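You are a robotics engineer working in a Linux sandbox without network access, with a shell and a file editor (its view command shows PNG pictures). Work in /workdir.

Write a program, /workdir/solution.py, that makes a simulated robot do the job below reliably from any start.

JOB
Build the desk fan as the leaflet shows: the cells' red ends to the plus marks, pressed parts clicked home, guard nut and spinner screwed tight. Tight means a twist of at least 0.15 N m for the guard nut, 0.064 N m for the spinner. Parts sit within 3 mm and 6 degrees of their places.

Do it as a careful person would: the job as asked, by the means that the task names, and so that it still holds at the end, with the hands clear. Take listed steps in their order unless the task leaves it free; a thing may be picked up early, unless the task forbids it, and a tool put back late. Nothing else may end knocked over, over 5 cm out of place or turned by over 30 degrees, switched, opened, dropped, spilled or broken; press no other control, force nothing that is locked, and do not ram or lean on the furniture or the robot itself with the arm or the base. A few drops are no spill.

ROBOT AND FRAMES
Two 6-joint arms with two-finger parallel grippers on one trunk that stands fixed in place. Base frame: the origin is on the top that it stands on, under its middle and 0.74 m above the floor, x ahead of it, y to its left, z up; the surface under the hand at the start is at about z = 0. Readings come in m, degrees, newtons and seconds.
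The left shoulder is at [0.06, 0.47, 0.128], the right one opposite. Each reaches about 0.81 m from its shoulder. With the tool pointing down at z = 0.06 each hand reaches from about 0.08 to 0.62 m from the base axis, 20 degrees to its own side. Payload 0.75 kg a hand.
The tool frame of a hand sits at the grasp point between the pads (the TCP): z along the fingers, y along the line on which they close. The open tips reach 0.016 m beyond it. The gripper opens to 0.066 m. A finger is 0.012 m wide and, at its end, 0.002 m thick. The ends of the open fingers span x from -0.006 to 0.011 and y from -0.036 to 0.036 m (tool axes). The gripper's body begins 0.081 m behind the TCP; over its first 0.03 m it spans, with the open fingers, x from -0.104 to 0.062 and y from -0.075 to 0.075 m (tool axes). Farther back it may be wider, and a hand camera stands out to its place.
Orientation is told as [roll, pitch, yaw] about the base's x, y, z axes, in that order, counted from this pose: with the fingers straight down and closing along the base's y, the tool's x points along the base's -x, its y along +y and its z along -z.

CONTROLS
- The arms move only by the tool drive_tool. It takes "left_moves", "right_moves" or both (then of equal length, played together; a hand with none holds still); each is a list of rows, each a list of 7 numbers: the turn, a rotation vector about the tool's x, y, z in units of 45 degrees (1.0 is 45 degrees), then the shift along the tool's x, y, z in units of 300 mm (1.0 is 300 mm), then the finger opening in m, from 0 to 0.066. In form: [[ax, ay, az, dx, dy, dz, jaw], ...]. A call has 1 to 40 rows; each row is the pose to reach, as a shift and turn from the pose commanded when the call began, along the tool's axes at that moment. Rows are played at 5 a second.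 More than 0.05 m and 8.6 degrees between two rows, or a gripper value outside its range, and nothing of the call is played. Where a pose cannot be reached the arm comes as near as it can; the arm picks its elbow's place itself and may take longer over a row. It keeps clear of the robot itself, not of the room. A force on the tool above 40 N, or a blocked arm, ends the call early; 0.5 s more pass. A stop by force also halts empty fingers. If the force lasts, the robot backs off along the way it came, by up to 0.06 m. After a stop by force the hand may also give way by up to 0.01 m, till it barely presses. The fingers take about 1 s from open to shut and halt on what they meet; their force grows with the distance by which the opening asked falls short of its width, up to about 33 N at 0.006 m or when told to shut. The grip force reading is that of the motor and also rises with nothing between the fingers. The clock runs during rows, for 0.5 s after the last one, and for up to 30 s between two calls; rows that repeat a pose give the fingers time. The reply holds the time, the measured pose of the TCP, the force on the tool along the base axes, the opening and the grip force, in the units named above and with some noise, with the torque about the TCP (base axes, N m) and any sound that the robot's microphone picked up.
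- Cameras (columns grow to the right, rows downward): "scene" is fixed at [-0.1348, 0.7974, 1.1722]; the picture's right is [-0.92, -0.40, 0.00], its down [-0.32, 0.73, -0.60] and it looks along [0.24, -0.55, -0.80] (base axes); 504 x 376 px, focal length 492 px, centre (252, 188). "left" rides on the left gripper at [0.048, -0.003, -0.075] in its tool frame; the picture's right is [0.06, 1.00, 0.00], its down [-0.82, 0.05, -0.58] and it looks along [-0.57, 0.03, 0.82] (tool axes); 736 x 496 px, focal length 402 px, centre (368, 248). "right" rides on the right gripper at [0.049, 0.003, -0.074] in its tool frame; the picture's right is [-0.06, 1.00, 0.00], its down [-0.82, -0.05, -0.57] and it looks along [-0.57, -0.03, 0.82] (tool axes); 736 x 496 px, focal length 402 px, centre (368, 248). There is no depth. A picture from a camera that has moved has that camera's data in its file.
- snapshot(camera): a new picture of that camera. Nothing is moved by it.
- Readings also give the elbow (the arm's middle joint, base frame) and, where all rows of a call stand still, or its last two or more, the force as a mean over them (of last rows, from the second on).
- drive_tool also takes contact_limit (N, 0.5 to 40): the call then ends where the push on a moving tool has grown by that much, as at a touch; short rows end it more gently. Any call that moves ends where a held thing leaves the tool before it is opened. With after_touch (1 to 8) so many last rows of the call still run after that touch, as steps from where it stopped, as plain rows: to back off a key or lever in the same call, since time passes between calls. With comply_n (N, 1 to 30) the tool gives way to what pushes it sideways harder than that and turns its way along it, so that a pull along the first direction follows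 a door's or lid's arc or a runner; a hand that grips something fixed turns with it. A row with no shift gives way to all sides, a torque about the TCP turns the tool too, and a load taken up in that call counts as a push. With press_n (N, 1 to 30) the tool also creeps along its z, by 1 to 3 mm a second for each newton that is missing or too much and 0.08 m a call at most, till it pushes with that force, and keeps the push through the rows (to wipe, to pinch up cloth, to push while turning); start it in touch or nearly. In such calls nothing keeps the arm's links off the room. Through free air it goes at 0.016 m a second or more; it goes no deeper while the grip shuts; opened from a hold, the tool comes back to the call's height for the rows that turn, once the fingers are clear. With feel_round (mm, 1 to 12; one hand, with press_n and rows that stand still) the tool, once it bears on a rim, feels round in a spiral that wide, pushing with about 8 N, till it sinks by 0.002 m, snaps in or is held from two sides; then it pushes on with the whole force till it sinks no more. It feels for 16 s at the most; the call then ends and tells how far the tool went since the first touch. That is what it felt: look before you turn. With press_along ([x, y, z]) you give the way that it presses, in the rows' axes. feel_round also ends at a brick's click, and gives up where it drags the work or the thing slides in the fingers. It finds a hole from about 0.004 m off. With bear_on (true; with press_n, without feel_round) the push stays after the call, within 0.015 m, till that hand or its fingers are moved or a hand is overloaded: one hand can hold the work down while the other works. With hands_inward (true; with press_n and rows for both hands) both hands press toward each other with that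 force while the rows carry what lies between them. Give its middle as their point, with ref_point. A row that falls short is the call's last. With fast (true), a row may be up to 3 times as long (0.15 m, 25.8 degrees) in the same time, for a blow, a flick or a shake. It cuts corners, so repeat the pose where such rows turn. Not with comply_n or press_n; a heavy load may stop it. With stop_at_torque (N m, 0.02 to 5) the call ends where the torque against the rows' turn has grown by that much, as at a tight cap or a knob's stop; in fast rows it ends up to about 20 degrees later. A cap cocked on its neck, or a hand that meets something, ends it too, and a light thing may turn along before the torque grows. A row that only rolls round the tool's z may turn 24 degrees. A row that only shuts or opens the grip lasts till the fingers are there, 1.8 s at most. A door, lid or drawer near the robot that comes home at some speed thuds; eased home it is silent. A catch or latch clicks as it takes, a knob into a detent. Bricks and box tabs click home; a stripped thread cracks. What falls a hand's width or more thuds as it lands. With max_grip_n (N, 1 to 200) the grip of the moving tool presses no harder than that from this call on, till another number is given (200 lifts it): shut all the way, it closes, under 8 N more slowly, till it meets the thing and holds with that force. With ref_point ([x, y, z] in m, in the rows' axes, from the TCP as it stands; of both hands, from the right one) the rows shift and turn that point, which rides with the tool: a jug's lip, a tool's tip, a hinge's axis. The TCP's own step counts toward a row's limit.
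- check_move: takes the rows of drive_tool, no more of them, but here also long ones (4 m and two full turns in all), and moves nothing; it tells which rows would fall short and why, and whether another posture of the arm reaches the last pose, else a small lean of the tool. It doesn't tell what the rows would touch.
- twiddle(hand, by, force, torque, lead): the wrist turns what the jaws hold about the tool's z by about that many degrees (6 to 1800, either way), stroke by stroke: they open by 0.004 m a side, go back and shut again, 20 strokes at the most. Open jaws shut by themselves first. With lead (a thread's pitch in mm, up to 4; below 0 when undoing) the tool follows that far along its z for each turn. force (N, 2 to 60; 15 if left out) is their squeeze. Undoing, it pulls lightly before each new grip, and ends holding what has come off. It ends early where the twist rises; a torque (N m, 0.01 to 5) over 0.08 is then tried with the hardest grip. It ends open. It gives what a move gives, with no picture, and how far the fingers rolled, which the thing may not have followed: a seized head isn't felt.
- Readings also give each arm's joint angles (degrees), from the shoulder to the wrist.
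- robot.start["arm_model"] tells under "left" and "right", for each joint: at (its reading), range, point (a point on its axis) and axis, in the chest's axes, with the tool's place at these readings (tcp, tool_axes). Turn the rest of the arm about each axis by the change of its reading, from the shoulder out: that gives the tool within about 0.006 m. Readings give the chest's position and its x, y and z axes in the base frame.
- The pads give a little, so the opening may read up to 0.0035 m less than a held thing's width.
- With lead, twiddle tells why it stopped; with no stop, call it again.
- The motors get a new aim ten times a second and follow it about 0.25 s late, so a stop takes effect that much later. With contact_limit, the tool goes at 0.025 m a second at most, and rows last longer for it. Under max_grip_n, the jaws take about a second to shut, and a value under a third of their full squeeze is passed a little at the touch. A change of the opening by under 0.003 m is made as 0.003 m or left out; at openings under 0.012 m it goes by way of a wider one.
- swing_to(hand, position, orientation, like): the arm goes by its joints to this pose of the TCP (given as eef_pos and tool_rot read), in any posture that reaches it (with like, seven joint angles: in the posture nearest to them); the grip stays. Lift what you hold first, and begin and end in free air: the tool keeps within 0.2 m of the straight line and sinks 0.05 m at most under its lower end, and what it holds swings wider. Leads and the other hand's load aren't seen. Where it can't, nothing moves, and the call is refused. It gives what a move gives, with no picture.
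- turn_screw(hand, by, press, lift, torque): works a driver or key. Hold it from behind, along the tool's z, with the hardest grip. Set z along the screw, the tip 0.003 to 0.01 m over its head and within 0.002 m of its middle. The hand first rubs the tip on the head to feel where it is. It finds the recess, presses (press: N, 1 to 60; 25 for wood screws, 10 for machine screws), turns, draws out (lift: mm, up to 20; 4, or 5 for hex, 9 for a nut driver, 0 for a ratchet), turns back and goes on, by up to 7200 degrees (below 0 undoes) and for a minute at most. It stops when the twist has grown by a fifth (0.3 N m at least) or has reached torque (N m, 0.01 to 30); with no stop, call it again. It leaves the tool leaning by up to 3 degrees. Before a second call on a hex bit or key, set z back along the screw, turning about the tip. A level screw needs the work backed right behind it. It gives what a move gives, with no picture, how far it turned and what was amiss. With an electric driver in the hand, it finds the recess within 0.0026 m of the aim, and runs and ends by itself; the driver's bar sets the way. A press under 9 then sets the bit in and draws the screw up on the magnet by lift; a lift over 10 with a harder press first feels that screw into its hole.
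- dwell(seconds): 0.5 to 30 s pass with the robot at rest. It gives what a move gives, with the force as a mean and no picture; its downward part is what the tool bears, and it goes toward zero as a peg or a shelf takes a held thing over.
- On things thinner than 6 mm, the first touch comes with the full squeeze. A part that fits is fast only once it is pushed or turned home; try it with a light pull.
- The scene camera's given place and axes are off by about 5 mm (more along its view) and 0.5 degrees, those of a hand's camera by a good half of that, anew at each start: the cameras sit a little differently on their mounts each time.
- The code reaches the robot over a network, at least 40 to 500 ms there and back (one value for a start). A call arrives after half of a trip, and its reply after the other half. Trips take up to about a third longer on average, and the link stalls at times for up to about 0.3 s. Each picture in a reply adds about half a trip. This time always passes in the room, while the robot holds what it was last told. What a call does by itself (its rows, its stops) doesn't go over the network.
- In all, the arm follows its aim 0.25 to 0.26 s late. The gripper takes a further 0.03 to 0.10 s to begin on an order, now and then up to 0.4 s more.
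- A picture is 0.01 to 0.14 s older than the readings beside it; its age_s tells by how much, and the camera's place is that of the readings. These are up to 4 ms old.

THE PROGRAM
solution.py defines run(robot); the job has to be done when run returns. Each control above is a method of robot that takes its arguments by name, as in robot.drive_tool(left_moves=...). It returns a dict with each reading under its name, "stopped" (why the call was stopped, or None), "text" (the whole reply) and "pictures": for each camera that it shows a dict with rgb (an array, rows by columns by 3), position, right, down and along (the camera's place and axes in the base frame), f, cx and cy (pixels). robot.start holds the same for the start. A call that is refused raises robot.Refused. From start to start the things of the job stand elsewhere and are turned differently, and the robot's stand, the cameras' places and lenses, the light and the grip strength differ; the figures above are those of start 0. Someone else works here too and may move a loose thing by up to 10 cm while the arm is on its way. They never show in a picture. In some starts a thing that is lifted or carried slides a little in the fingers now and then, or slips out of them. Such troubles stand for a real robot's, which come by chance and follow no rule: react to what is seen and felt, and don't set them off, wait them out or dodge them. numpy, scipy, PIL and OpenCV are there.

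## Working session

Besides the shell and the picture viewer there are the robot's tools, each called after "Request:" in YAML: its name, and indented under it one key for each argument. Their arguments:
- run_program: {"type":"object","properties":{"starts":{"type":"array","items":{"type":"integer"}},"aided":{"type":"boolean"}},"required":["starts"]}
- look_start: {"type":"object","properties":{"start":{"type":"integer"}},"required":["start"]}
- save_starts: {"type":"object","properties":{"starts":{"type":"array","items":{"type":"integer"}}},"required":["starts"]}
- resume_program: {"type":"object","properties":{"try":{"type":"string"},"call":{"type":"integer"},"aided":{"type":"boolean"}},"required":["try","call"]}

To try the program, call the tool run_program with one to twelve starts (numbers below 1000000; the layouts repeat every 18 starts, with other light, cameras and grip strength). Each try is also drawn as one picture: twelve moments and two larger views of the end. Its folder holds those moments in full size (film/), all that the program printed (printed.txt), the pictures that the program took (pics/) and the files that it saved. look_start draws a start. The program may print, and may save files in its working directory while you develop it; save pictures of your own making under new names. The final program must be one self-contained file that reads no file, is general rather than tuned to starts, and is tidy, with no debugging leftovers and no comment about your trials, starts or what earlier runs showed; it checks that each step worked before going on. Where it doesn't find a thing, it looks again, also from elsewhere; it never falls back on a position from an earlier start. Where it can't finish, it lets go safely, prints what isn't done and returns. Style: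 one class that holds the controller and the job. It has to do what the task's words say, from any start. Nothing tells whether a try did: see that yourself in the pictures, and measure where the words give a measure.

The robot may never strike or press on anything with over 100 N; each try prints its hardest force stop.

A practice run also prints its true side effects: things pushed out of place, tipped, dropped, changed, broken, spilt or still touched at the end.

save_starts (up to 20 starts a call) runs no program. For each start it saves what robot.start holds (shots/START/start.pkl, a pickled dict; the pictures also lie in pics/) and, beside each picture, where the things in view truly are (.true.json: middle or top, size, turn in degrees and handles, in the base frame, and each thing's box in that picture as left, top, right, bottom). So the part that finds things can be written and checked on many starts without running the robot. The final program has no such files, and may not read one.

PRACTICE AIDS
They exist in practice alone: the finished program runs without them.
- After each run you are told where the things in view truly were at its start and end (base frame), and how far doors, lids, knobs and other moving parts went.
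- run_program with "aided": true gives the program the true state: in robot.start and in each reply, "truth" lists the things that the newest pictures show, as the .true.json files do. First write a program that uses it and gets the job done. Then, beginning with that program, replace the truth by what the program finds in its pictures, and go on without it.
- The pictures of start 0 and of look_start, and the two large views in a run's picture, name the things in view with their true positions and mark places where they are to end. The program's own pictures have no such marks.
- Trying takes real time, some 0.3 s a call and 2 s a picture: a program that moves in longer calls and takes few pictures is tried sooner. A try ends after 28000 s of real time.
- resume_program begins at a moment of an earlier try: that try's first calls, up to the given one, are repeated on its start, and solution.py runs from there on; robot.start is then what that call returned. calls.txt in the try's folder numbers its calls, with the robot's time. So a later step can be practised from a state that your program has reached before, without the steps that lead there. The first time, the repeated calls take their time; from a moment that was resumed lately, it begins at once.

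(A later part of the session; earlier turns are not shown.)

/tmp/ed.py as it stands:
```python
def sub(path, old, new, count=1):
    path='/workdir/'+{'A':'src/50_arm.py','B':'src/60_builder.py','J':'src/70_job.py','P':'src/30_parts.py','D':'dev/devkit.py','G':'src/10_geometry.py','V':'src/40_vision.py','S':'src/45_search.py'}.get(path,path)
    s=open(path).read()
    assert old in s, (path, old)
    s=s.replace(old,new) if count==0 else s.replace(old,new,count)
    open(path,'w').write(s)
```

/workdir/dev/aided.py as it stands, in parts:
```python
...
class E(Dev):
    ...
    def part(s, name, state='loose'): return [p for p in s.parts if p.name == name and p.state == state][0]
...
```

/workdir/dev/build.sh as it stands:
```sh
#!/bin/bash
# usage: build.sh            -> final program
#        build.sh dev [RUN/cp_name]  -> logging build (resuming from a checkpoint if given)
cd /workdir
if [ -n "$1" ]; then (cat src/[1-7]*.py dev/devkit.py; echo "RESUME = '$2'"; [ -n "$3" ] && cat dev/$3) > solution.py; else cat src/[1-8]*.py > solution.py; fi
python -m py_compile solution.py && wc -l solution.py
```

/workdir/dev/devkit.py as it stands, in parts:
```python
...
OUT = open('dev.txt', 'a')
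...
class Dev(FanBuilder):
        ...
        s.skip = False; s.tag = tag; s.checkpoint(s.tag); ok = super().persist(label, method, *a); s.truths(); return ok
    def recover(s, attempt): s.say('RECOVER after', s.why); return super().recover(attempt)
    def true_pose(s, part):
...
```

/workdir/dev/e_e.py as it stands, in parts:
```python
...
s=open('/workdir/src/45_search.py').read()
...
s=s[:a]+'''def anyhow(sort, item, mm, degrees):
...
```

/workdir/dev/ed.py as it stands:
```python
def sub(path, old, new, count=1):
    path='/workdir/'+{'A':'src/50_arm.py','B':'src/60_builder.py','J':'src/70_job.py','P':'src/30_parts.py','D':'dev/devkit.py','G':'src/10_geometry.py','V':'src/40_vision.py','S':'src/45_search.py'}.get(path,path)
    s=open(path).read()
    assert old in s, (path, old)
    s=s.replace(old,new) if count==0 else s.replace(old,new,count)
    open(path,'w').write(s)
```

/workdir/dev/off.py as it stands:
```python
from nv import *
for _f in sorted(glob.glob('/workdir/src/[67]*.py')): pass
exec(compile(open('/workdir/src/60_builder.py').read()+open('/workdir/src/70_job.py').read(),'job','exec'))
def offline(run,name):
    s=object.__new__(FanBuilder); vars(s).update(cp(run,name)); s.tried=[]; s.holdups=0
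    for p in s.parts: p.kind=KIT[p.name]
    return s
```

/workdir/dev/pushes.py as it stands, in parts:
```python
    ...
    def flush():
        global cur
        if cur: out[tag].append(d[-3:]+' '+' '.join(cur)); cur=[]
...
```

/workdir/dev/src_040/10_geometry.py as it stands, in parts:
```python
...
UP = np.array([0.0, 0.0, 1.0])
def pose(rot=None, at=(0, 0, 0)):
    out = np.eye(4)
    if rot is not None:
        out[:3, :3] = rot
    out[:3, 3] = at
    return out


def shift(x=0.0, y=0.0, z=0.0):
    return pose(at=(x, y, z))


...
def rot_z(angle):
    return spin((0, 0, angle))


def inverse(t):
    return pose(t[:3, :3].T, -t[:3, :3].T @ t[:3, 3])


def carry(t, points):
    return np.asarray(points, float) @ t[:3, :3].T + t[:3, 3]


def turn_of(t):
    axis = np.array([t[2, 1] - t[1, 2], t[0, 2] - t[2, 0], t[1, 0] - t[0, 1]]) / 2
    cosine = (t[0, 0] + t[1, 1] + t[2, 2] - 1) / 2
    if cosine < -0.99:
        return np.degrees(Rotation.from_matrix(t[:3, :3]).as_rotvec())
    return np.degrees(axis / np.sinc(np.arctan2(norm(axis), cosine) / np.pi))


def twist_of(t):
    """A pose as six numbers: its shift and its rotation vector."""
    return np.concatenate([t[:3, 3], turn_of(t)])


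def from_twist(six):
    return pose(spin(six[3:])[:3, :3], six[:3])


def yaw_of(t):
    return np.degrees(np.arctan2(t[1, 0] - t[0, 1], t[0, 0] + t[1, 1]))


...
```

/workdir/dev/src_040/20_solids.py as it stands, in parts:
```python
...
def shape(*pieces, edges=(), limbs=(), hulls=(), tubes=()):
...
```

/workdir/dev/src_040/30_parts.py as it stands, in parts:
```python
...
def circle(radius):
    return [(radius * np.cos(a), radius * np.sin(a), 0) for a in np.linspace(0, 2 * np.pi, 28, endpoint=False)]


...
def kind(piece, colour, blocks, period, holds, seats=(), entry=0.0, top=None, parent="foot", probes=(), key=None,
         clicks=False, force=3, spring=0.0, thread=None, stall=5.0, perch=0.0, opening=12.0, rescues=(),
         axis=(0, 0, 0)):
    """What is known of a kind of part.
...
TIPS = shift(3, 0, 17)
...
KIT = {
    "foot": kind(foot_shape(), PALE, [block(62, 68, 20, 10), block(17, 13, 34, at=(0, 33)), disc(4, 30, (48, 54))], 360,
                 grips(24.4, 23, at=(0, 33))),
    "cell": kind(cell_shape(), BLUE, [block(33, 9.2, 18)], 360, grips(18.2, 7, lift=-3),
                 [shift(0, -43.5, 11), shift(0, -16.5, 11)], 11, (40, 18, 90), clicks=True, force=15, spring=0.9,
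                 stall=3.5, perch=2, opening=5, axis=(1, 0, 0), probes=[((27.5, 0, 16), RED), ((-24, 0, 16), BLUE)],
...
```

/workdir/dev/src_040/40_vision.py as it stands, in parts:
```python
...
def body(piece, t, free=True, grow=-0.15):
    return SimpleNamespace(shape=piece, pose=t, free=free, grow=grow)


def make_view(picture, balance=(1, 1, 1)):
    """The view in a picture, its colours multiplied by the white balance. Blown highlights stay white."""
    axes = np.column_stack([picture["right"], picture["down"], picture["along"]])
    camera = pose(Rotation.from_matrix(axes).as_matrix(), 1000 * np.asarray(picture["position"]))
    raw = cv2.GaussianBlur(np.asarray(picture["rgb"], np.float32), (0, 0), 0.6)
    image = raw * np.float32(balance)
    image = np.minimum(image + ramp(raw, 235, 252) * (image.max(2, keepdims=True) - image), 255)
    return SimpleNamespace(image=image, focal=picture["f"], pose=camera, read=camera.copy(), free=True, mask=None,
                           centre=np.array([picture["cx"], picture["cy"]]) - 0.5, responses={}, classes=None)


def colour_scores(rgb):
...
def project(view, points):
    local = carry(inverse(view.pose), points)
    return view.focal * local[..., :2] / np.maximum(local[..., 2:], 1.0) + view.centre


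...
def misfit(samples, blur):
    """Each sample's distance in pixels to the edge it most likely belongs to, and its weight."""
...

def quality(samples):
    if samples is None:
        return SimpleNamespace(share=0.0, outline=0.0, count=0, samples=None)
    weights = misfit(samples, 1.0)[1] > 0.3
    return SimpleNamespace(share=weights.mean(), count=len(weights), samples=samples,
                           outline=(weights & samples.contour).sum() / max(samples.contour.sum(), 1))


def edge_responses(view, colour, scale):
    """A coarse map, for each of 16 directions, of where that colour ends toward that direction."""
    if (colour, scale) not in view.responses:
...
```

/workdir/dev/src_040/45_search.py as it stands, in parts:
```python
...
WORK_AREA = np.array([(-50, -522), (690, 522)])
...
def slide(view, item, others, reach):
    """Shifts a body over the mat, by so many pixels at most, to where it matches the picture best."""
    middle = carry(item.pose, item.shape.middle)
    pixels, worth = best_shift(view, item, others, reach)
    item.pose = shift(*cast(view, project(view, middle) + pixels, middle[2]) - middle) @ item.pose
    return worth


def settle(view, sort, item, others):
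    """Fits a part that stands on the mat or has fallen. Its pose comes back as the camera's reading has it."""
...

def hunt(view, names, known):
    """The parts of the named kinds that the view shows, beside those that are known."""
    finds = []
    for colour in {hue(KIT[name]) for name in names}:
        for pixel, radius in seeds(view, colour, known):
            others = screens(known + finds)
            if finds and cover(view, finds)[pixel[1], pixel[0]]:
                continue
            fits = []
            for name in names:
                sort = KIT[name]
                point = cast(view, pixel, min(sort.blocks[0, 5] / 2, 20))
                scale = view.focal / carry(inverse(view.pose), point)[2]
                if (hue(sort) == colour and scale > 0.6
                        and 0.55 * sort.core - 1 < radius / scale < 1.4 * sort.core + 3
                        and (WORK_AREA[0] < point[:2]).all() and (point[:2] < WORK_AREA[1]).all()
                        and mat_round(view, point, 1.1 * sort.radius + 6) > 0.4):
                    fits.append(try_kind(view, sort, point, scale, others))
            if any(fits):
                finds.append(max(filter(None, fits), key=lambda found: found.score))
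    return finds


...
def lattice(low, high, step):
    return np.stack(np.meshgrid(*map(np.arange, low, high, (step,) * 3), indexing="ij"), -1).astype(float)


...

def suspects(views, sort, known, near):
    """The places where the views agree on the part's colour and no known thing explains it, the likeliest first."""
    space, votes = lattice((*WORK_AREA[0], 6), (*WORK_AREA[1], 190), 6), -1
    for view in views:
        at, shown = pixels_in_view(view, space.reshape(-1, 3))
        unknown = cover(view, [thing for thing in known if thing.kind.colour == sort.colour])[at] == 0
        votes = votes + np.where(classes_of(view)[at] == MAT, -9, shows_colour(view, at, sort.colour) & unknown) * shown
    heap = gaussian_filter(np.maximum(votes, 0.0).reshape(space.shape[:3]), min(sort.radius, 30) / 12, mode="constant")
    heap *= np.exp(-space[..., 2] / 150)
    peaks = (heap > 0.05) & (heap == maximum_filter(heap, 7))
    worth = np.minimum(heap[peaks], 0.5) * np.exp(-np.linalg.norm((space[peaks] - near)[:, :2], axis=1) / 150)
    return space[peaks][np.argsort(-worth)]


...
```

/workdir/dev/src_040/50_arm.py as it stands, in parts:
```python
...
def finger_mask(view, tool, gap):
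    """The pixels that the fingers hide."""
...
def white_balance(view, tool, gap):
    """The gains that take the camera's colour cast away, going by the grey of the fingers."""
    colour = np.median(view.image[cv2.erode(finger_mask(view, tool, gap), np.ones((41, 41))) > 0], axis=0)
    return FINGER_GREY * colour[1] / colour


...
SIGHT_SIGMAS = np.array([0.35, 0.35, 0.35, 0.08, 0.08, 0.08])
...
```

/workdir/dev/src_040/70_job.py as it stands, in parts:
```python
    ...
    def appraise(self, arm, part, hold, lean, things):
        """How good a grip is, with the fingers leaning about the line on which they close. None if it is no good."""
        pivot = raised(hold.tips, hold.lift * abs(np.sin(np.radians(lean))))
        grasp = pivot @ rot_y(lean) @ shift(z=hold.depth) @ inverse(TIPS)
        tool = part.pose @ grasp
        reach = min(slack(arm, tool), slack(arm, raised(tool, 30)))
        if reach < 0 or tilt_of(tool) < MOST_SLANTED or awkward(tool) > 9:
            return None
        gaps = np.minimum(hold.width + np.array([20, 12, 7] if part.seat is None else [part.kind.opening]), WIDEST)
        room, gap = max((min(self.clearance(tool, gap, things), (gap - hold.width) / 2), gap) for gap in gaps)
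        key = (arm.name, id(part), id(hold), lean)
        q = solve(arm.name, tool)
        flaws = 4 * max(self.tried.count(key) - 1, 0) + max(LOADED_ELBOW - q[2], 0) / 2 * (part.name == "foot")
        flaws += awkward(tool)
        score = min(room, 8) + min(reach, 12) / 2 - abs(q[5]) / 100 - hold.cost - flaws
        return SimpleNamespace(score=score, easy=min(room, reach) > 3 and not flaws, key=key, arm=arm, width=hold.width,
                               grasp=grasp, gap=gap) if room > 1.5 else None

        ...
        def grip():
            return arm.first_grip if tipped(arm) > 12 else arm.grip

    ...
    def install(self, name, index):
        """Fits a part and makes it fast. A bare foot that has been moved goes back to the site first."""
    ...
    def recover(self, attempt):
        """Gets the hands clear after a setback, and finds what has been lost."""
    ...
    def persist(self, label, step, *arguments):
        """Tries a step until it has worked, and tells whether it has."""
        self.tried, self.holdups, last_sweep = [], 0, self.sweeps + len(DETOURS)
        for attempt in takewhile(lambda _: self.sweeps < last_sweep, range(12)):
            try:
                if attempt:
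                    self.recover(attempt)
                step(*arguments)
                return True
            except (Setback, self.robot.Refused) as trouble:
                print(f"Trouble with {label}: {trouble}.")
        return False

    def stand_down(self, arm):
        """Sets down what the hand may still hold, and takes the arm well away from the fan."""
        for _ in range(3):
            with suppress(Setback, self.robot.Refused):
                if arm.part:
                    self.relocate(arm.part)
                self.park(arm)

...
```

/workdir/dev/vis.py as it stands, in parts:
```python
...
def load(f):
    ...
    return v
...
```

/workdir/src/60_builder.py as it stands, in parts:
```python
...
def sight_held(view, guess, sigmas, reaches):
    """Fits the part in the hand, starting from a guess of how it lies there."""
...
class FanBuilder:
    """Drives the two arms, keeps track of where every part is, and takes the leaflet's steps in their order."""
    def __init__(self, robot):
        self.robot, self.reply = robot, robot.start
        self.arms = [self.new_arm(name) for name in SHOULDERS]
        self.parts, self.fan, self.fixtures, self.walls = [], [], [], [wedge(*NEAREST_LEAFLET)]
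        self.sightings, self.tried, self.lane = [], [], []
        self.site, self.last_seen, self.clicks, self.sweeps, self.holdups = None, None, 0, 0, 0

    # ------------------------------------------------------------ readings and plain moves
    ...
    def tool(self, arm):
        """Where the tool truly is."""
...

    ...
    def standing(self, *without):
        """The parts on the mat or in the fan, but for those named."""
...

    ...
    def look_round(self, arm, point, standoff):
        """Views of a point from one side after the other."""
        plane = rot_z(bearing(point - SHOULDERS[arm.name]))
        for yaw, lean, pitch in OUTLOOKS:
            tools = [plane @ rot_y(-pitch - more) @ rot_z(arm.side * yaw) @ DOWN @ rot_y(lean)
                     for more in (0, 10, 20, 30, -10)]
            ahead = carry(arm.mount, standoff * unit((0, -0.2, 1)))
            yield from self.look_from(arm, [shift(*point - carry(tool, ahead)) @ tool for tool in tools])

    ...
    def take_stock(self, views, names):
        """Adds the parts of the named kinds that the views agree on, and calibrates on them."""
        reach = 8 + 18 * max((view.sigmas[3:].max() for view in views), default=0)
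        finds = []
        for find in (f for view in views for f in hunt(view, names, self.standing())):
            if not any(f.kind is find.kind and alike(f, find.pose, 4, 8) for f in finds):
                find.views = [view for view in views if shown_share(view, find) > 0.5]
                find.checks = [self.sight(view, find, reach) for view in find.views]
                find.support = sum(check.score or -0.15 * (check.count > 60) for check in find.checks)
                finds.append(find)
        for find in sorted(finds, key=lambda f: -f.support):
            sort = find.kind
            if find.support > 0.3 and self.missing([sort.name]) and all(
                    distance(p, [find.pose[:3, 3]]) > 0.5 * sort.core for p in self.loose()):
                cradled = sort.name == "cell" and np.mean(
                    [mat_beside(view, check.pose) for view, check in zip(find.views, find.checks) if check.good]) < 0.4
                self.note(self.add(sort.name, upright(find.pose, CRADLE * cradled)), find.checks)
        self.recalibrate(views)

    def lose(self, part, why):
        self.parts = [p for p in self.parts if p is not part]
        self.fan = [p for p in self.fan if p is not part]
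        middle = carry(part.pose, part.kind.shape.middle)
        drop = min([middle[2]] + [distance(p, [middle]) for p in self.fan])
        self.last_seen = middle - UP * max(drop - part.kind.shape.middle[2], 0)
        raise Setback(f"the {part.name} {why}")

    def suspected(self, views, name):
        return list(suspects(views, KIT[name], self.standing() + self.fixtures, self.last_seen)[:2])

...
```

View /workdir/dev/m2.png

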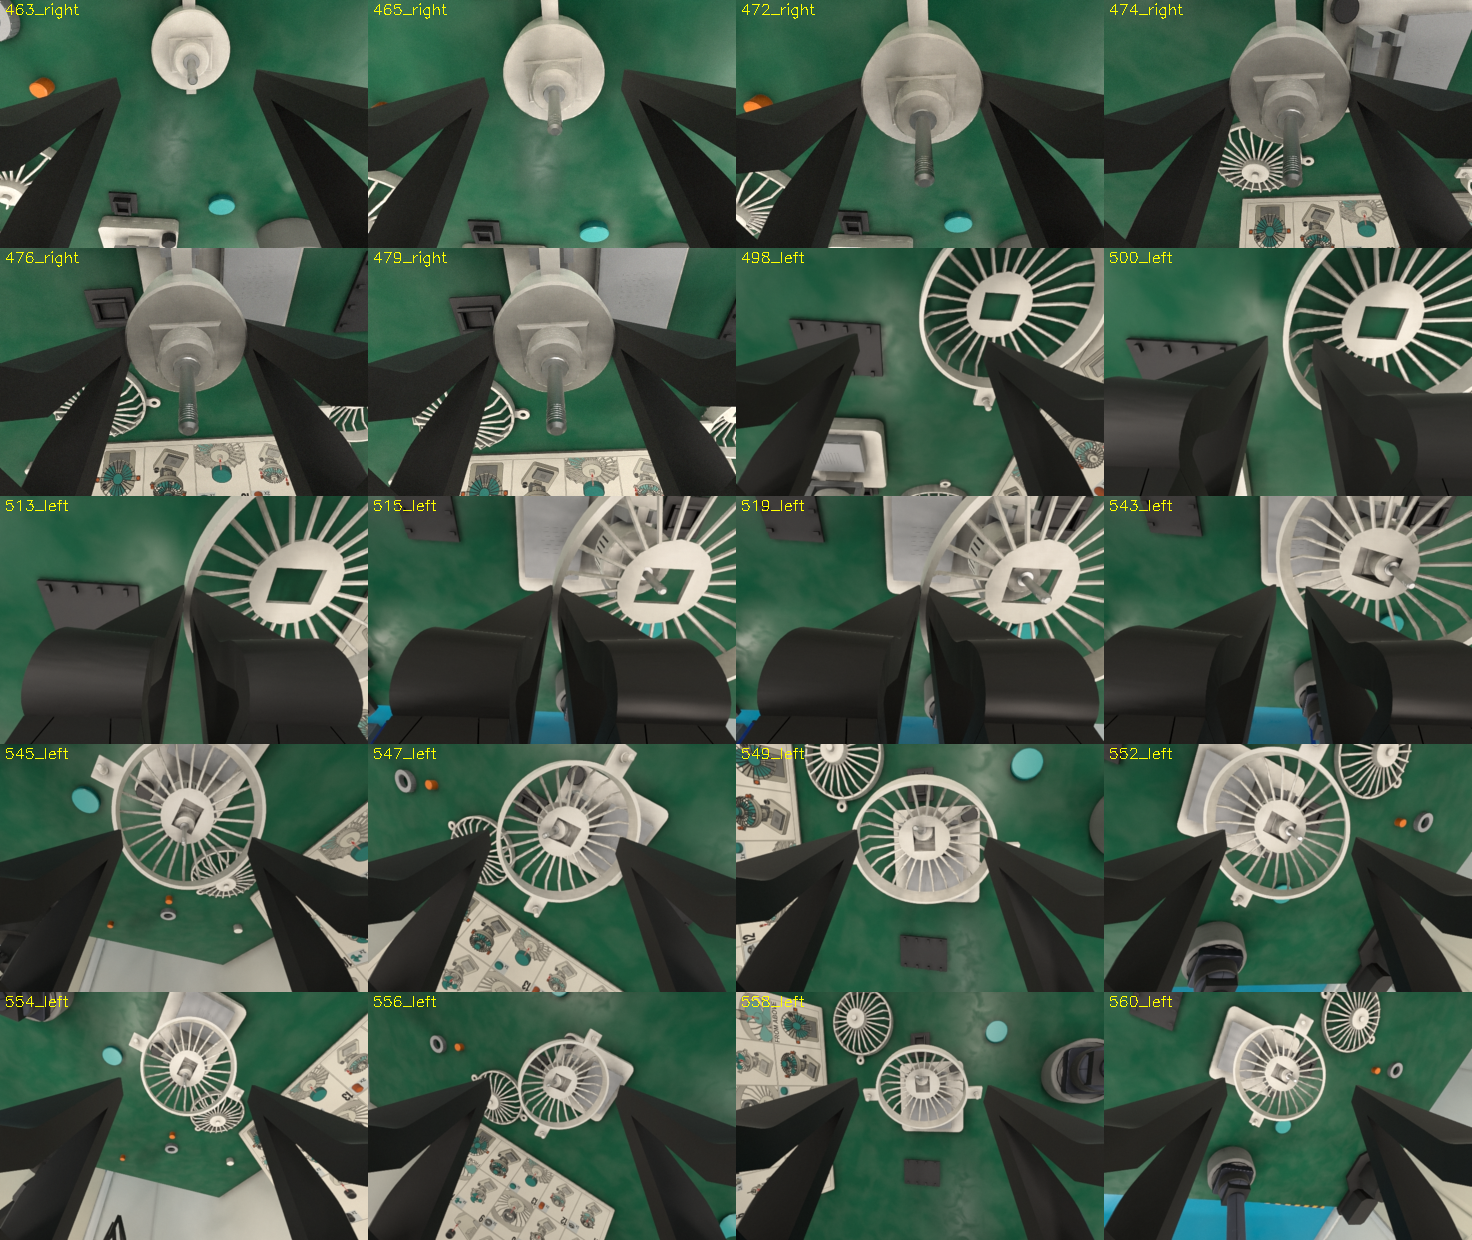

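View /workdir/dev/m1.png

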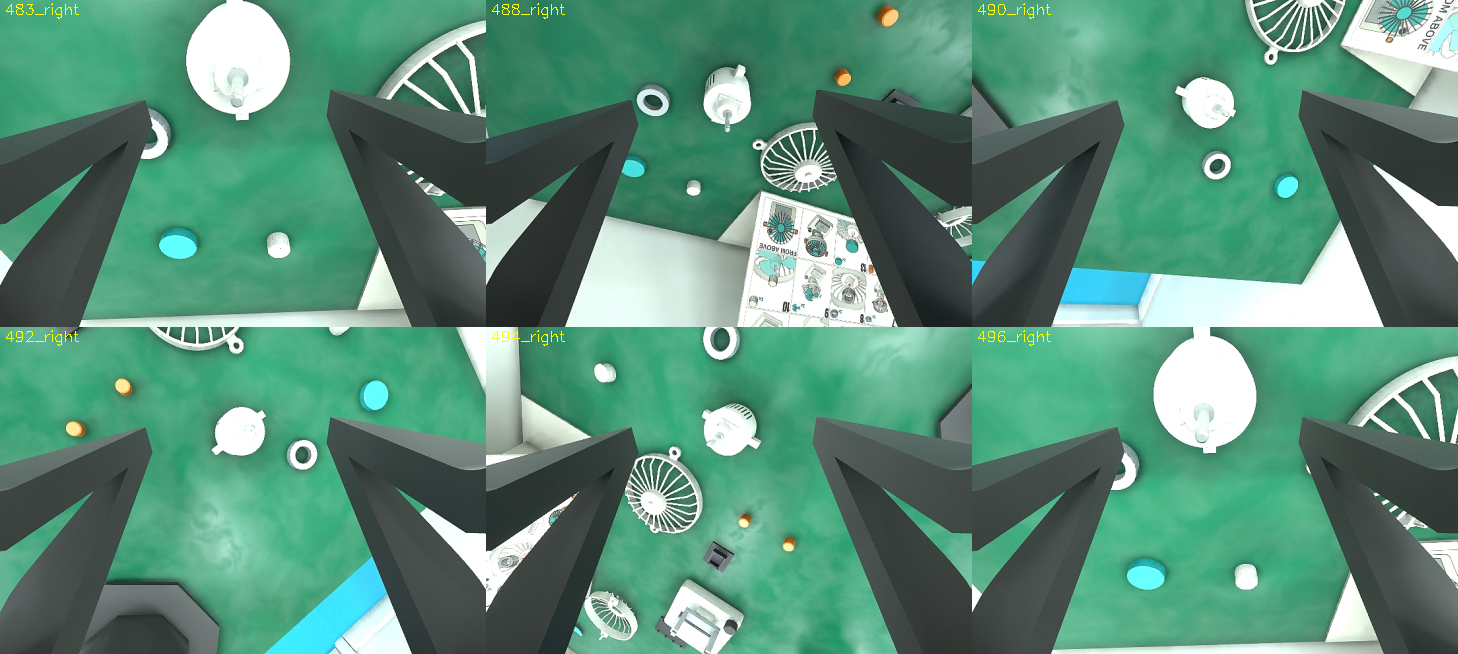

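```bash
cd /workdir/dev; cat nv.py | cut -c1-220 | head -40; cat t65.py | cut -c1-220 | head -20; cd ..; grep -n "back guard" runs/039_start400/dev.txt | head -20 | cut -c1-220; awk '/===== backguard0/,/===== nut0/' runs/039_start400/dev.txt | cut -c1-200 | head -60
```

```text
from pfit import *
TRUE = {'weighted foot':'foot','long cell':'cell','battery lid':'lid','speed knob':'knob','yoke':'yoke','motor pod':'pod','back guard':'back guard','guard nut':'nut','three-blade propeller':'propeller','spinner':'spinner
def nload(f, arms=None):
    d=pickle.load(open(f,'rb')); v=make_view(d['pic']); v.d=d; v.raw=d['pic']['rgb']; v.name=os.path.basename(f)[:-4]
    v.arm=arms[d['arm']['name']] if arms else SimpleNamespace(**d['arm']); v.joints=d['joints']; v.gap=d['gap']; return reorient(v)
def reorient(v):
    a=v.arm; v.tool,v.read=forward(a.name,v.joints+a.offsets[:6]),camera_of(a,v.joints); v.pose=v.read.copy(); v.mask=finger_mask(v,v.tool,v.gap); v.sigmas=2*SIGHT_SIGMAS
    return v
def files(run,pat='*'): return sorted(glob.glob(f'/workdir/runs/{run}*/[0-9][0-9][0-9]_{pat}.pkl'))
def nearest(v,name):
    return min([p for p in v.d['parts'] if p[0]==name],key=lambda p:norm(project(v,p[2][:3,3])-(368,170)))[2]
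_bal={}
def bload(f, arms=None):
    """with white balance from the run's first picture of that hand"""
    v=nload(f,arms); key=(os.path.dirname(f),v.arm.name)
    if key not in _bal:
        if 'balance' in v.d['arm']: _bal[key]=v.d['arm']['balance']
        else: w=nload(sorted(glob.glob(key[0]+'/[0-9][0-9][0-9]_%s_*.pkl'%v.arm.name[0]))[0]); _bal[key]=white_balance(w,w.tool,w.gap)
    v.image=make_view(v.d['pic'],_bal[key]).image; return v
def L(run,n,arms=None): return bload(glob.glob(f'/workdir/runs/{run}/{n:03d}_*.pkl')[0],arms)
class U(pickle.Unpickler):
    def find_class(s,m,n):
        try: return super().find_class(m,n)
        except Exception: return SimpleNamespace
def cp(run,name): return U(open(f'/workdir/runs/{run}/cp_{name}.pkl','rb')).load()
from nv import *
ims=[];names=[]
for a in sys.argv[2:]:
    run,n=a.split(':'); v=L(run,int(n)); ims.append(cv2.resize(np.ascontiguousarray(v.raw[:,:,::-1]),None,fx=float(os.environ.get("S",0.7)),fy=float(os.environ.get("S",0.7)),interpolation=cv2.INTER_AREA)); names.append(r
cv2.imwrite('/workdir/dev/m1.png',mont(ims,int(sys.argv[1]),1,names))
155:[457 t835 r930 p82] choose back guard [409.8 256.6   0. ] left lean 0 gap 23 score 13.5 q [-37.  11. 115.   0.  54.  52.]
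156:[460 t844 r938 p83]   sight back guard 0.91 0.91 500  [ 0.6  0.1 -0.1]
157:[462 t846 r940 p84]   sight back guard 0.92 0.91 500  [0.3 0.1 0.1]
165:[492 t894 r1000 p88]   fan  foot 0.99/112 lid 0.80/189 knob 0.24/29 yoke 0.72/210 pod 0.83/303 back  0.91/350 [-0.  -0.  -0.2  0. ] miss back guard [-0.5  0.  -0.3 -0.1 -0.4 -0.1] rise 0.0
166:[492 t894 r1000 p88]   truth foot [0.244, 0.037] 180.0 [('back guard', 1, 33, 114, 0), ('pod', 0, 33, 92, 0)]
197:[661 t1281 r1463 p103]   truth foot [0.244, 0.036] 179.0 [('back guard', 0, 33, 114, 0), ('nut', 0, 33, 101, -172)]
[457 t835 r930 p82] ===== backguard0
[457 t835 r930 p82] choose back guard [409.8 256.6   0. ] left lean 0 gap 23 score 13.5 q [-37.  11. 115.   0.  54.  52.]
[460 t844 r938 p83]   sight back guard 0.91 0.91 500  [ 0.6  0.1 -0.1]
[462 t846 r940 p84]   sight back guard 0.92 0.91 500  [0.3 0.1 0.1]
[471 t859 r951 p85]   held 0.86 319 [ 0.3  0.1 -0.  -0.1 -0.   0.1] gap 2.0
[473 t866 r960 p86]   held 0.87 321 [ 0.   0.   0.   0.2 -0.   0. ] gap 2.0
[473 t866 r960 p86]   fan  foot 0.99/100 lid 0.88/144 yoke 0.77/197 pod 0.68/350 [-0.2 -0.1 -0.8 -0.2]
[476 t869 r965 p87]   held 0.90 321 [ 0.  0.  0.  0. -0. -0.] gap 2.0
[476 t869 r965 p87]   fan  foot 0.92/98 lid 0.82/143 yoke 0.75/201 pod 0.66/343 [ 0.1 -0.2 -0.2  0. ]
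[487 t887 r990 p87]   push l 3 [-1.1  0.7 -1.1] F [ 0. -3.  7.] 11.3(1.5) t(0.7) 5.8(1.4) t(1.4) 0.7(0.5)
[488 t888 r993 p87]   push l 3 [-0.8  0.9 -1.9] F [ 1. -2. 10.] 
[492 t894 r1000 p88]   fan  foot 0.99/112 lid 0.80/189 knob 0.24/29 yoke 0.72/210 pod 0.83/303 back  0.91/350 [-0.  -0.  -0.2  0. ] miss back guard [-0.5  0.  -0.3 -0.1 -0.4 -0.1] rise 0.0
[492 t894 r1000 p88]   truth foot [0.244, 0.037] 180.0 [('back guard', 1, 33, 114, 0), ('pod', 0, 33, 92, 0)]
[492 t894 r1000 p88] ===== nut0
```

```bash
cd /workdir/dev; cat > fin.py <<'E'
from off import *
import json
MOUNT={'left':from_twist(np.array([47.3,-2.7,-74.5,-28.05,-26.43,83.59])),'right':from_twist(np.array([47.9,2.9,-74.4,-26.85,-28.47,90.2]))}
def FV(run,n,gap=66.0):
    """view from a final-build run (uncalibrated)"""
    f=glob.glob('/workdir/runs/%s/pics/%03d_[lr]*.png'%(run,n))[0]; hand=f[:-4].split('_')[-1]
    def one(f,bal=(1,1,1)):
        p=json.load(open(f[:-3]+'json')); p['rgb']=cv2.imread(f)[:,:,::-1].copy(); v=make_view(p,bal); v.raw=p['rgb']; v.tool=v.read@inverse(MOUNT[hand]); return v
    w=one(sorted(glob.glob('/workdir/runs/%s/pics/*_%s.png'%(run,hand)))[0]); v=one(f,white_balance(w,w.tool,66.0))
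    v.gap=gap; v.mask=finger_mask(v,v.tool,gap); v.sigmas=2*SIGHT_SIGMAS; v.name=os.path.basename(f)[:-4]; v.arm=SimpleNamespace(name=hand); return v
def overlay(v,founds,sc=1.0):
    im=cv2.resize(np.ascontiguousarray(v.raw[:,:,::-1]),None,fx=sc,fy=sc)
    for f in founds:
        if f.samples is None: continue
        ok=misfit(f.samples,1.0)[1]>0.3; px=project(v,carry(f.samples.body.pose,f.samples.points))
        for p,o in zip(px,ok): cv2.circle(im,tuple(int(x) for x in (p+0.5)*sc),1,(0,200,0) if o else (0,0,255),-1)
    return im
E
cat > t96.py <<'E'
from fin import *
sort=KIT['back guard']; ims=[]
for run,ns in (('040_start421',(513,515,519)),):
  for n in ns:
    v=FV(run,n,2.0); v.arm.part=SimpleNamespace(kind=sort); best=None
    for h in sort.grips:
        g=inverse(h.tips@inverse(TIPS))
        for tw in product((0,),(-3,0,3),(0,3),(-5,0,5),(0,),(0,)):
            f=sight_held(v,TIPS@from_twist(np.array(tw,float))@inverse(TIPS)@g,(3,3,3,5,8,5),(16,10,6,3))
            if best is None or f.share*min(f.count,300)>best[0].share*min(best[0].count,300): best=(f,g)
    f,g=best; print(n,'%.2f/%d'%(f.share,f.count),twist_of(inverse(TIPS)@f.grip@inverse(g)@TIPS).round(1), (v.tool@f.grip)[:3,3].round(1), turn_of(v.tool@f.grip@rot_z(-yaw_of(v.tool@f.grip))).round(1)); ims.append(overlay(v,[f]))
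v=FV('040_start421',543,14); ims.append(np.ascontiguousarray(v.raw[:,:,::-1])); print(v.tool[:3,3])
cv2.imwrite('m1.png',np.vstack([np.hstack(ims[:2]),np.hstack(ims[2:])]))
E
OMP_NUM_THREADS=1 python t96.py
```

```text
Traceback (most recent call last):
  File "/workdir/dev/t96.py", line 1, in <module>
    from fin import *
  File "/workdir/dev/fin.py", line 1, in <module>
    from off import *
  File "/workdir/dev/off.py", line 1, in <module>
    from nv import *
  File "/workdir/dev/nv.py", line 1, in <module>
    from pfit import *
  File "/workdir/dev/pfit.py", line 1, in <module>
    from vis import *
  File "/workdir/dev/vis.py", line 3, in <module>
    from mont import mont
  File "/workdir/dev/mont.py", line 2, in <module>
    run,cols,sc=sys.argv[1],int(sys.argv[2]),float(sys.argv[3]); fs=sorted(glob.glob('/workdir/runs/%s/pics/*.png'%run))
                ~~~~~~~~^^^
IndexError: list index out of range
```

View /workdir/dev/m1.png

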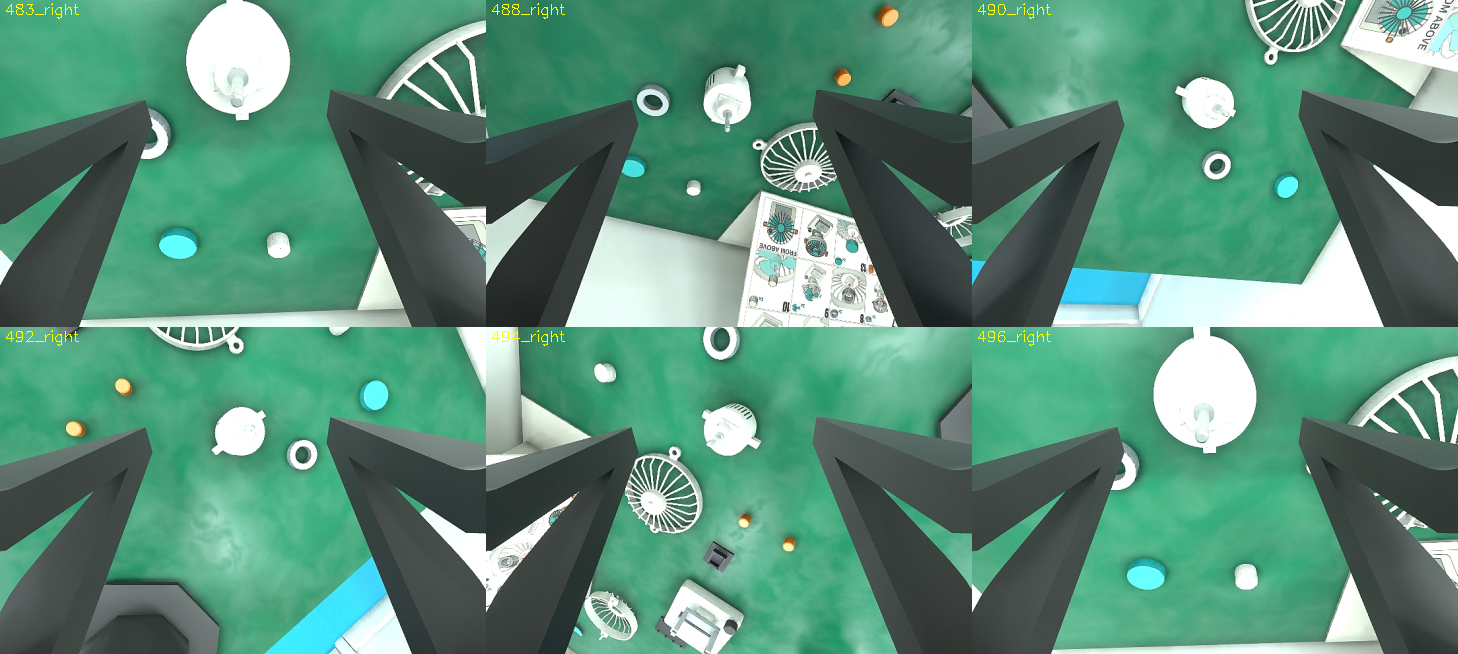

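```bash
cd /workdir/dev; mv mont.py fmont.py; cat > mont.py <<'E'
import cv2,numpy as np
def mont(ims,cols,sc=1,names=None):
    ims=[cv2.resize(np.ascontiguousarray(i),None,fx=sc,fy=sc,interpolation=cv2.INTER_AREA) for i in ims]
    h,w=max(i.shape[0] for i in ims),max(i.shape[1] for i in ims); out=np.zeros((h*-(-len(ims)//cols),w*cols,3),np.uint8)
    for k,i in enumerate(ims):
        y,x=k//cols*h,k%cols*w; out[y:y+i.shape[0],x:x+i.shape[1]]=i
        if names: cv2.putText(out,str(names[k]),(x+4,y+14),0,0.5,(0,255,255),1)
    return out
E
OMP_NUM_THREADS=1 python t96.py
```

```text
513 0.86/331 [-4.5  1.6  0.6 -0.6 -0.3 -0.3] [421.7 251.6  33.1] [ 3.7 -1.3  0. ]
515 0.86/333 [-4.2  1.6  0.9 -0.4 -0.2  0. ] [251.4   8.2 118.1] [ 2.8 -3.3 -0. ]
519 0.85/332 [-4.5  1.6  0.9 -0.4 -0.2 -0.3] [249.4  10.3 105.1] [ 2.9 -3.1  0. ]
[251.39  80.25 162.61]
```

View /workdir/dev/m1.png

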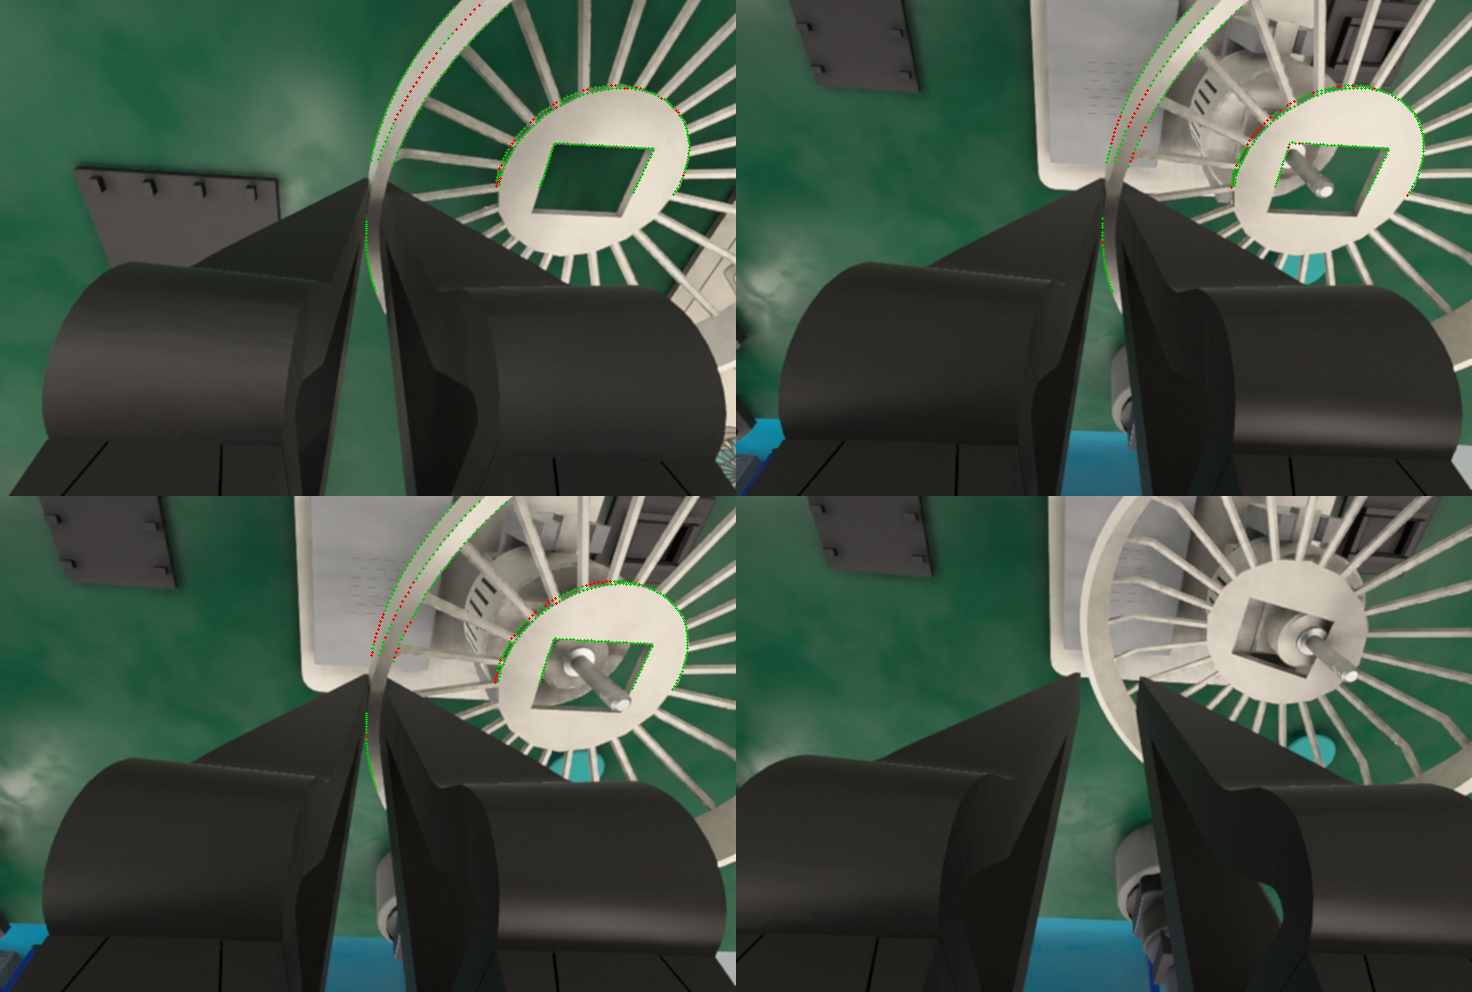

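```bash
cd /workdir/dev; cat > t97.py <<'E'
from fin import *
sort=KIT['pod']; ims=[]
for n in (483,496):
    v=FV('040_start416',n); v.sigmas=np.array([2,2,2,2,2,2.]); best=None
    item=body(sort.shape,shift(338,-326,0)); slide(v,item,[],80)
    f=settle(v,sort,item,[]); print(n,f.good,'%.2f %.2f %d'%(f.share,f.outline,f.count),f.samples.contour.mean(),f.pose[:3,3]); v.pose=v.read@inverse(f.pose)@item.pose
    v.pose=item.pose@inverse(f.pose)@v.read
    ims.append(overlay(v,[f],2.0)[:420,400:1100])
    print(v.image[100,360],v.raw[100,360],(v.raw.min(2)>250).mean())
cv2.imwrite('m1.png',np.hstack(ims))
E
OMP_NUM_THREADS=1 python t97.py; python - <<'E'
import glob,cv2,numpy as np
for d in sorted(glob.glob('/workdir/runs/040*')):
    out=[]
    for h in ('left','right'):
        fs=sorted(glob.glob(d+'/pics/*_%s.png'%h))[:8]; out.append('%s sat %.3f med %.0f'%(h,np.mean([(cv2.imread(f).min(2)>250).mean() for f in fs]),np.mean([np.median(cv2.imread(f)[:150,:,1]) for f in fs])))
    print(d[-12:],*out)
E
```

```text
483 False 0.43 0.65 500 0.634 [ 337.53 -329.19    0.  ]
[255. 255. 255.] [249 253 252] 0.06630763499298738
496 False 0.38 0.58 500 0.642 [ 337.87 -329.01    0.  ]
[255. 255. 255.] [254 254 254] 0.0761992680575035
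040_start415 left sat 0.000 med 90 right sat 0.001 med 94
040_start416 left sat 0.040 med 118 right sat 0.074 med 151
040_start417 left sat 0.001 med 95 right sat 0.000 med 87
040_start419 left sat 0.000 med 84 right sat 0.000 med 95
040_start420 left sat 0.011 med 117 right sat 0.002 med 108
040_start421 left sat 0.000 med 90 right sat 0.002 med 107
040_start422 left sat 0.000 med 95 right sat 0.000 med 92
040_start424 left sat 0.000 med 84 right sat 0.001 med 104
040_start426 left sat 0.000 med 93 right sat 0.002 med 100
040_start428 left sat 0.001 med 116 right sat 0.000 med 100
040_start429 left sat 0.000 med 100 right sat 0.000 med 94
040_start431 left sat 0.000 med 86 right sat 0.000 med 86
```

View /workdir/dev/m1.png

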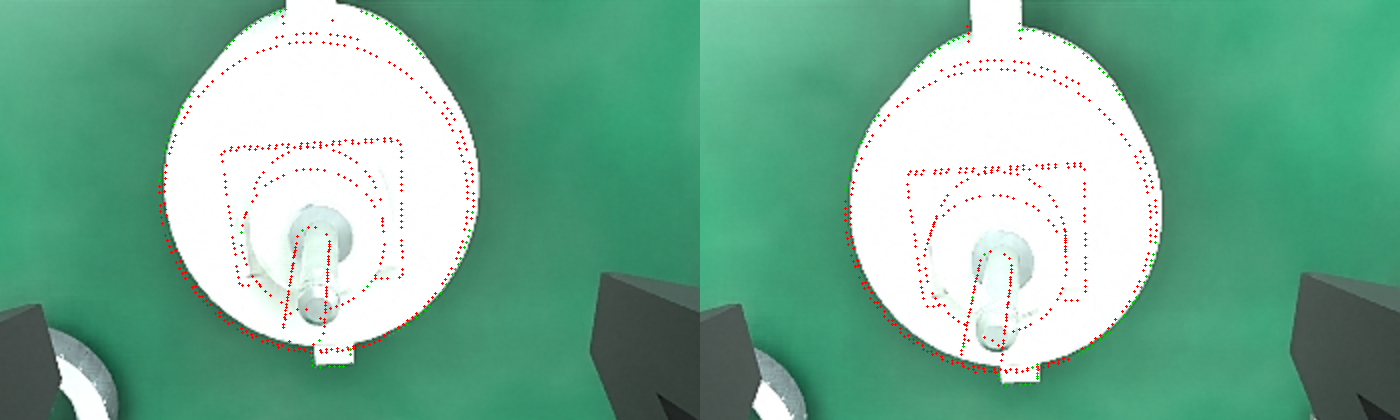

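```bash
cd /workdir/dev; cat > e40.py <<'E'
from ed import sub
sub('V','''    return SimpleNamespace(image=image, focal=picture["f"], pose=camera, read=camera.copy(), free=True, mask=None,
                           centre=np.array([picture["cx"], picture["cy"]]) - 0.5, responses={}, classes=None)
''','''    return SimpleNamespace(image=image, focal=picture["f"], pose=camera, read=camera.copy(), free=True, mask=None,
                           centre=np.array([picture["cx"], picture["cy"]]) - 0.5, responses={}, classes=None,
                           blown=cv2.erode(image.min(2), np.ones((3, 3))) > 246)
''')
sub('V','''def quality(samples):
    if samples is None:
        return SimpleNamespace(share=0.0, outline=0.0, count=0, samples=None)
    weights = misfit(samples, 1.0)[1] > 0.3
    return SimpleNamespace(share=weights.mean(), count=len(weights), samples=samples,
                           outline=(weights & samples.contour).sum() / max(samples.contour.sum(), 1))
''','''def quality(samples):
    """The shares of all samples and of the contour that lie on an edge. In a blown highlight a miss counts little."""
    if samples is None:
        return SimpleNamespace(share=0.0, outline=0.0, count=0, samples=None)
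    hits = misfit(samples, 1.0)[1] > 0.3
    columns, rows = np.round(samples.pixels).astype(int).T
    counts = np.where(samples.view.blown[rows, columns] & ~hits, 0.25, 1.0)
    return SimpleNamespace(share=hits.sum() / counts.sum(), count=counts.sum(), samples=samples,
                           outline=hits[samples.contour].sum() / max(counts[samples.contour].sum(), 1))
''')
sub('S','def hunt(view, names, known):\n    """The parts of the named kinds that the view shows, beside those that are known."""',
        'def hunt(view, names, known, area):\n    """The parts of the named kinds that the view shows in an area, beside those that are known."""')
sub('S','(WORK_AREA[0] < point[:2]).all() and (point[:2] < WORK_AREA[1]).all()','(area[0] < point[:2]).all() and (point[:2] < area[1]).all()')
sub('S','''def suspects(views, sort, known, near):''','''def suspects(views, sort, known, area, near):''')
sub('S','''    space, votes = lattice((*WORK_AREA[0], 6), (*WORK_AREA[1], 190), 6), -1
''','''    space = lattice((*area[0], 6), (*area[1], 190), 6)
    votes = np.full(space.size // 3, -1)
''')
sub('B','self.site, self.last_seen, self.clicks, self.sweeps, self.holdups = None, None, 0, 0, 0\n','self.area, self.site, self.last_seen = WORK_AREA, None, None\n        self.clicks, self.sweeps, self.holdups = 0, 0, 0\n')
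sub('B','hunt(view, names, self.standing())','hunt(view, names, self.standing(), self.area)')
sub('B','''        self.last_seen = middle - UP * max(drop - part.kind.shape.middle[2], 0)
''','''        self.last_seen = middle - UP * max(drop - part.kind.shape.middle[2], 0)
        self.area = np.array([np.minimum(WORK_AREA[0], middle[:2] - 120), np.maximum(WORK_AREA[1], middle[:2] + 120)])
''')
sub('B','self.standing() + self.fixtures, self.last_seen)[:2])','self.standing() + self.fixtures, self.area, self.last_seen)[:2])')
sub('B','for more in (0, 10, 20, 30, -10)]','for more in (0, 10, 20, 30, -10, -20, -30, -40)]')
sub('J','key = (arm.name, id(part), id(hold), lean)','key = (arm.name, id(hold), lean)')
sub('J','''            except (Setback, self.robot.Refused) as trouble:
''','''            except Exception as trouble:  # whatever it was, the hands have yet to be cleared
''')
sub('J','''            with suppress(Setback, self.robot.Refused):
                if arm.part:''','''            with suppress(Exception):
                if arm.part:''')
sub('D',"    def recover(s, attempt):","    def install(s, *a):\n        try: super().install(*a)\n        except Setback: raise\n        except Exception: traceback.print_exc(file=OUT); OUT.flush(); raise\n    def recover(s, attempt):\n        try: s.recover2(attempt)\n        except Setback: raise\n        except Exception: traceback.print_exc(file=OUT); OUT.flush(); raise\n    def recover2(s, attempt):")
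sub('D',"return super().recover(attempt)","return FanBuilder.recover(s, attempt)")
E
python e40.py; sed -i 's/s.tried=\[\]; s.holdups=0/s.tried=[]; s.holdups=0; s.area=WORK_AREA/' off.py; OMP_NUM_THREADS=1 python t97.py
cat > t98.py <<'E'
from off import *
s=offline('039_start400','lid0'); arm=s.arms[0]
for a in s.arms: a.part=None
s.travel=lambda arm,tool,**k: setattr(s,'last',tool); s.look=lambda arm: s.last
for so in (200,300):
  for y in range(580,200,-40):
    print(so,y,[len(list(s.look_round(arm,np.array([x,y,9.]),so))) if np.hypot(x-60,y-470)>115 else 9 for x in range(20,660,40)])
E
OMP_NUM_THREADS=1 python t98.py
```

```text
200 580 [4, 9, 4, 4, 4, 4, 4, 4, 4, 4, 4, 4, 4, 4, 4, 4]
200 540 [9, 9, 9, 9, 4, 4, 4, 4, 4, 4, 4, 4, 4, 4, 4, 4]
200 500 [9, 9, 9, 9, 4, 4, 4, 4, 4, 4, 4, 4, 4, 4, 4, 4]
200 460 [9, 9, 9, 9, 4, 4, 4, 4, 4, 4, 4, 4, 4, 4, 4, 4]
200 420 [9, 9, 9, 9, 4, 4, 4, 4, 4, 4, 4, 4, 4, 4, 4, 4]
200 380 [9, 9, 9, 4, 4, 4, 4, 4, 4, 4, 4, 4, 4, 4, 4, 4]
200 340 [4, 4, 4, 4, 4, 4, 4, 4, 4, 4, 4, 4, 4, 4, 3, 2]
200 300 [4, 4, 4, 4, 4, 4, 4, 4, 4, 4, 4, 4, 4, 4, 2, 0]
200 260 [4, 4, 4, 4, 4, 4, 4, 4, 4, 4, 4, 4, 4, 4, 0, 0]
200 220 [4, 4, 4, 4, 4, 4, 4, 4, 4, 4, 4, 4, 4, 4, 0, 0]
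300 580 [4, 9, 4, 4, 4, 4, 4, 4, 4, 4, 4, 4, 4, 4, 4, 4]
300 540 [9, 9, 9, 9, 4, 4, 4, 4, 4, 4, 4, 4, 4, 4, 4, 4]
300 500 [9, 9, 9, 9, 4, 4, 4, 4, 4, 4, 4, 4, 4, 4, 4, 4]
300 460 [9, 9, 9, 9, 4, 4, 4, 4, 4, 4, 4, 4, 4, 4, 4, 4]
300 420 [9, 9, 9, 9, 4, 4, 4, 4, 4, 4, 4, 4, 4, 4, 4, 4]
300 380 [9, 9, 9, 4, 4, 4, 4, 4, 4, 4, 4, 4, 4, 4, 4, 4]
300 340 [4, 4, 4, 4, 4, 4, 4, 4, 4, 4, 4, 4, 4, 4, 4, 4]
300 300 [4, 4, 4, 4, 4, 4, 4, 4, 4, 4, 4, 4, 4, 4, 4, 4]
300 260 [4, 4, 4, 4, 4, 4, 4, 4, 4, 4, 4, 4, 4, 4, 4, 4]
300 220 [4, 4, 4, 4, 4, 4, 4, 4, 4, 4, 4, 4, 4, 4, 4, 4]Traceback (most recent call last):
  File "/workdir/dev/t97.py", line 6, in <module>
    f=settle(v,sort,item,[]); print(n,f.good,'%.2f %.2f %d'%(f.share,f.outline,f.count),f.samples.contour.mean(),f.pose[:3,3]); v.pose=v.read@inverse(f.pose)@item.pose
  File "/workdir/src/45_search.py", line 110, in settle
    found.sighting = sighting(found.samples) if found.good and found.share > 0.6 and found.count > 60 else None
                     ~~~~~~~~^^^^^^^^^^^^^^^
  File "/workdir/src/50_arm.py", line 177, in sighting
    return SimpleNamespace(arm=view.arm, joints=view.joints, relative=relative, spot=None,
                                                ^^^^^^^^^^^
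AttributeError: 'types.SimpleNamespace' object has no attribute 'joints'
```

```bash
cd /workdir; sed -i 's/v.name=os.path.basename(f)\[:-4\]; v.arm/v.joints=None; v.name=os.path.basename(f)[:-4]; v.arm/' dev/fin.py; (cd dev; OMP_NUM_THREADS=1 python t97.py | cut -c1-100); dev/build.sh; python dev/lint.py | cut -c1-80; awk 'length>120 {print FNR": "$0}' solution.py; dev/build.sh dev ""
```

```text
483 True 0.65 0.84 328 0.634 [ 337.53 -329.19    0.  ]
[255. 255. 255.] [249 253 252] 0.06630763499298738
496 True 0.61 0.80 313 0.642 [ 337.87 -329.01    0.  ]
[255. 255. 255.] [254 254 254] 0.0761992680575035
2504 solution.py
unused def run
unused def __init__
no self use rows
no self use lifted
no self use orient
no self use measure_grip
shadowing [('pose', 'at'), ('shift', 'x'), ('turn_of', 'axis'), ('adjoint', 'x')
unknown self attrs set()
2641 solution.py
```

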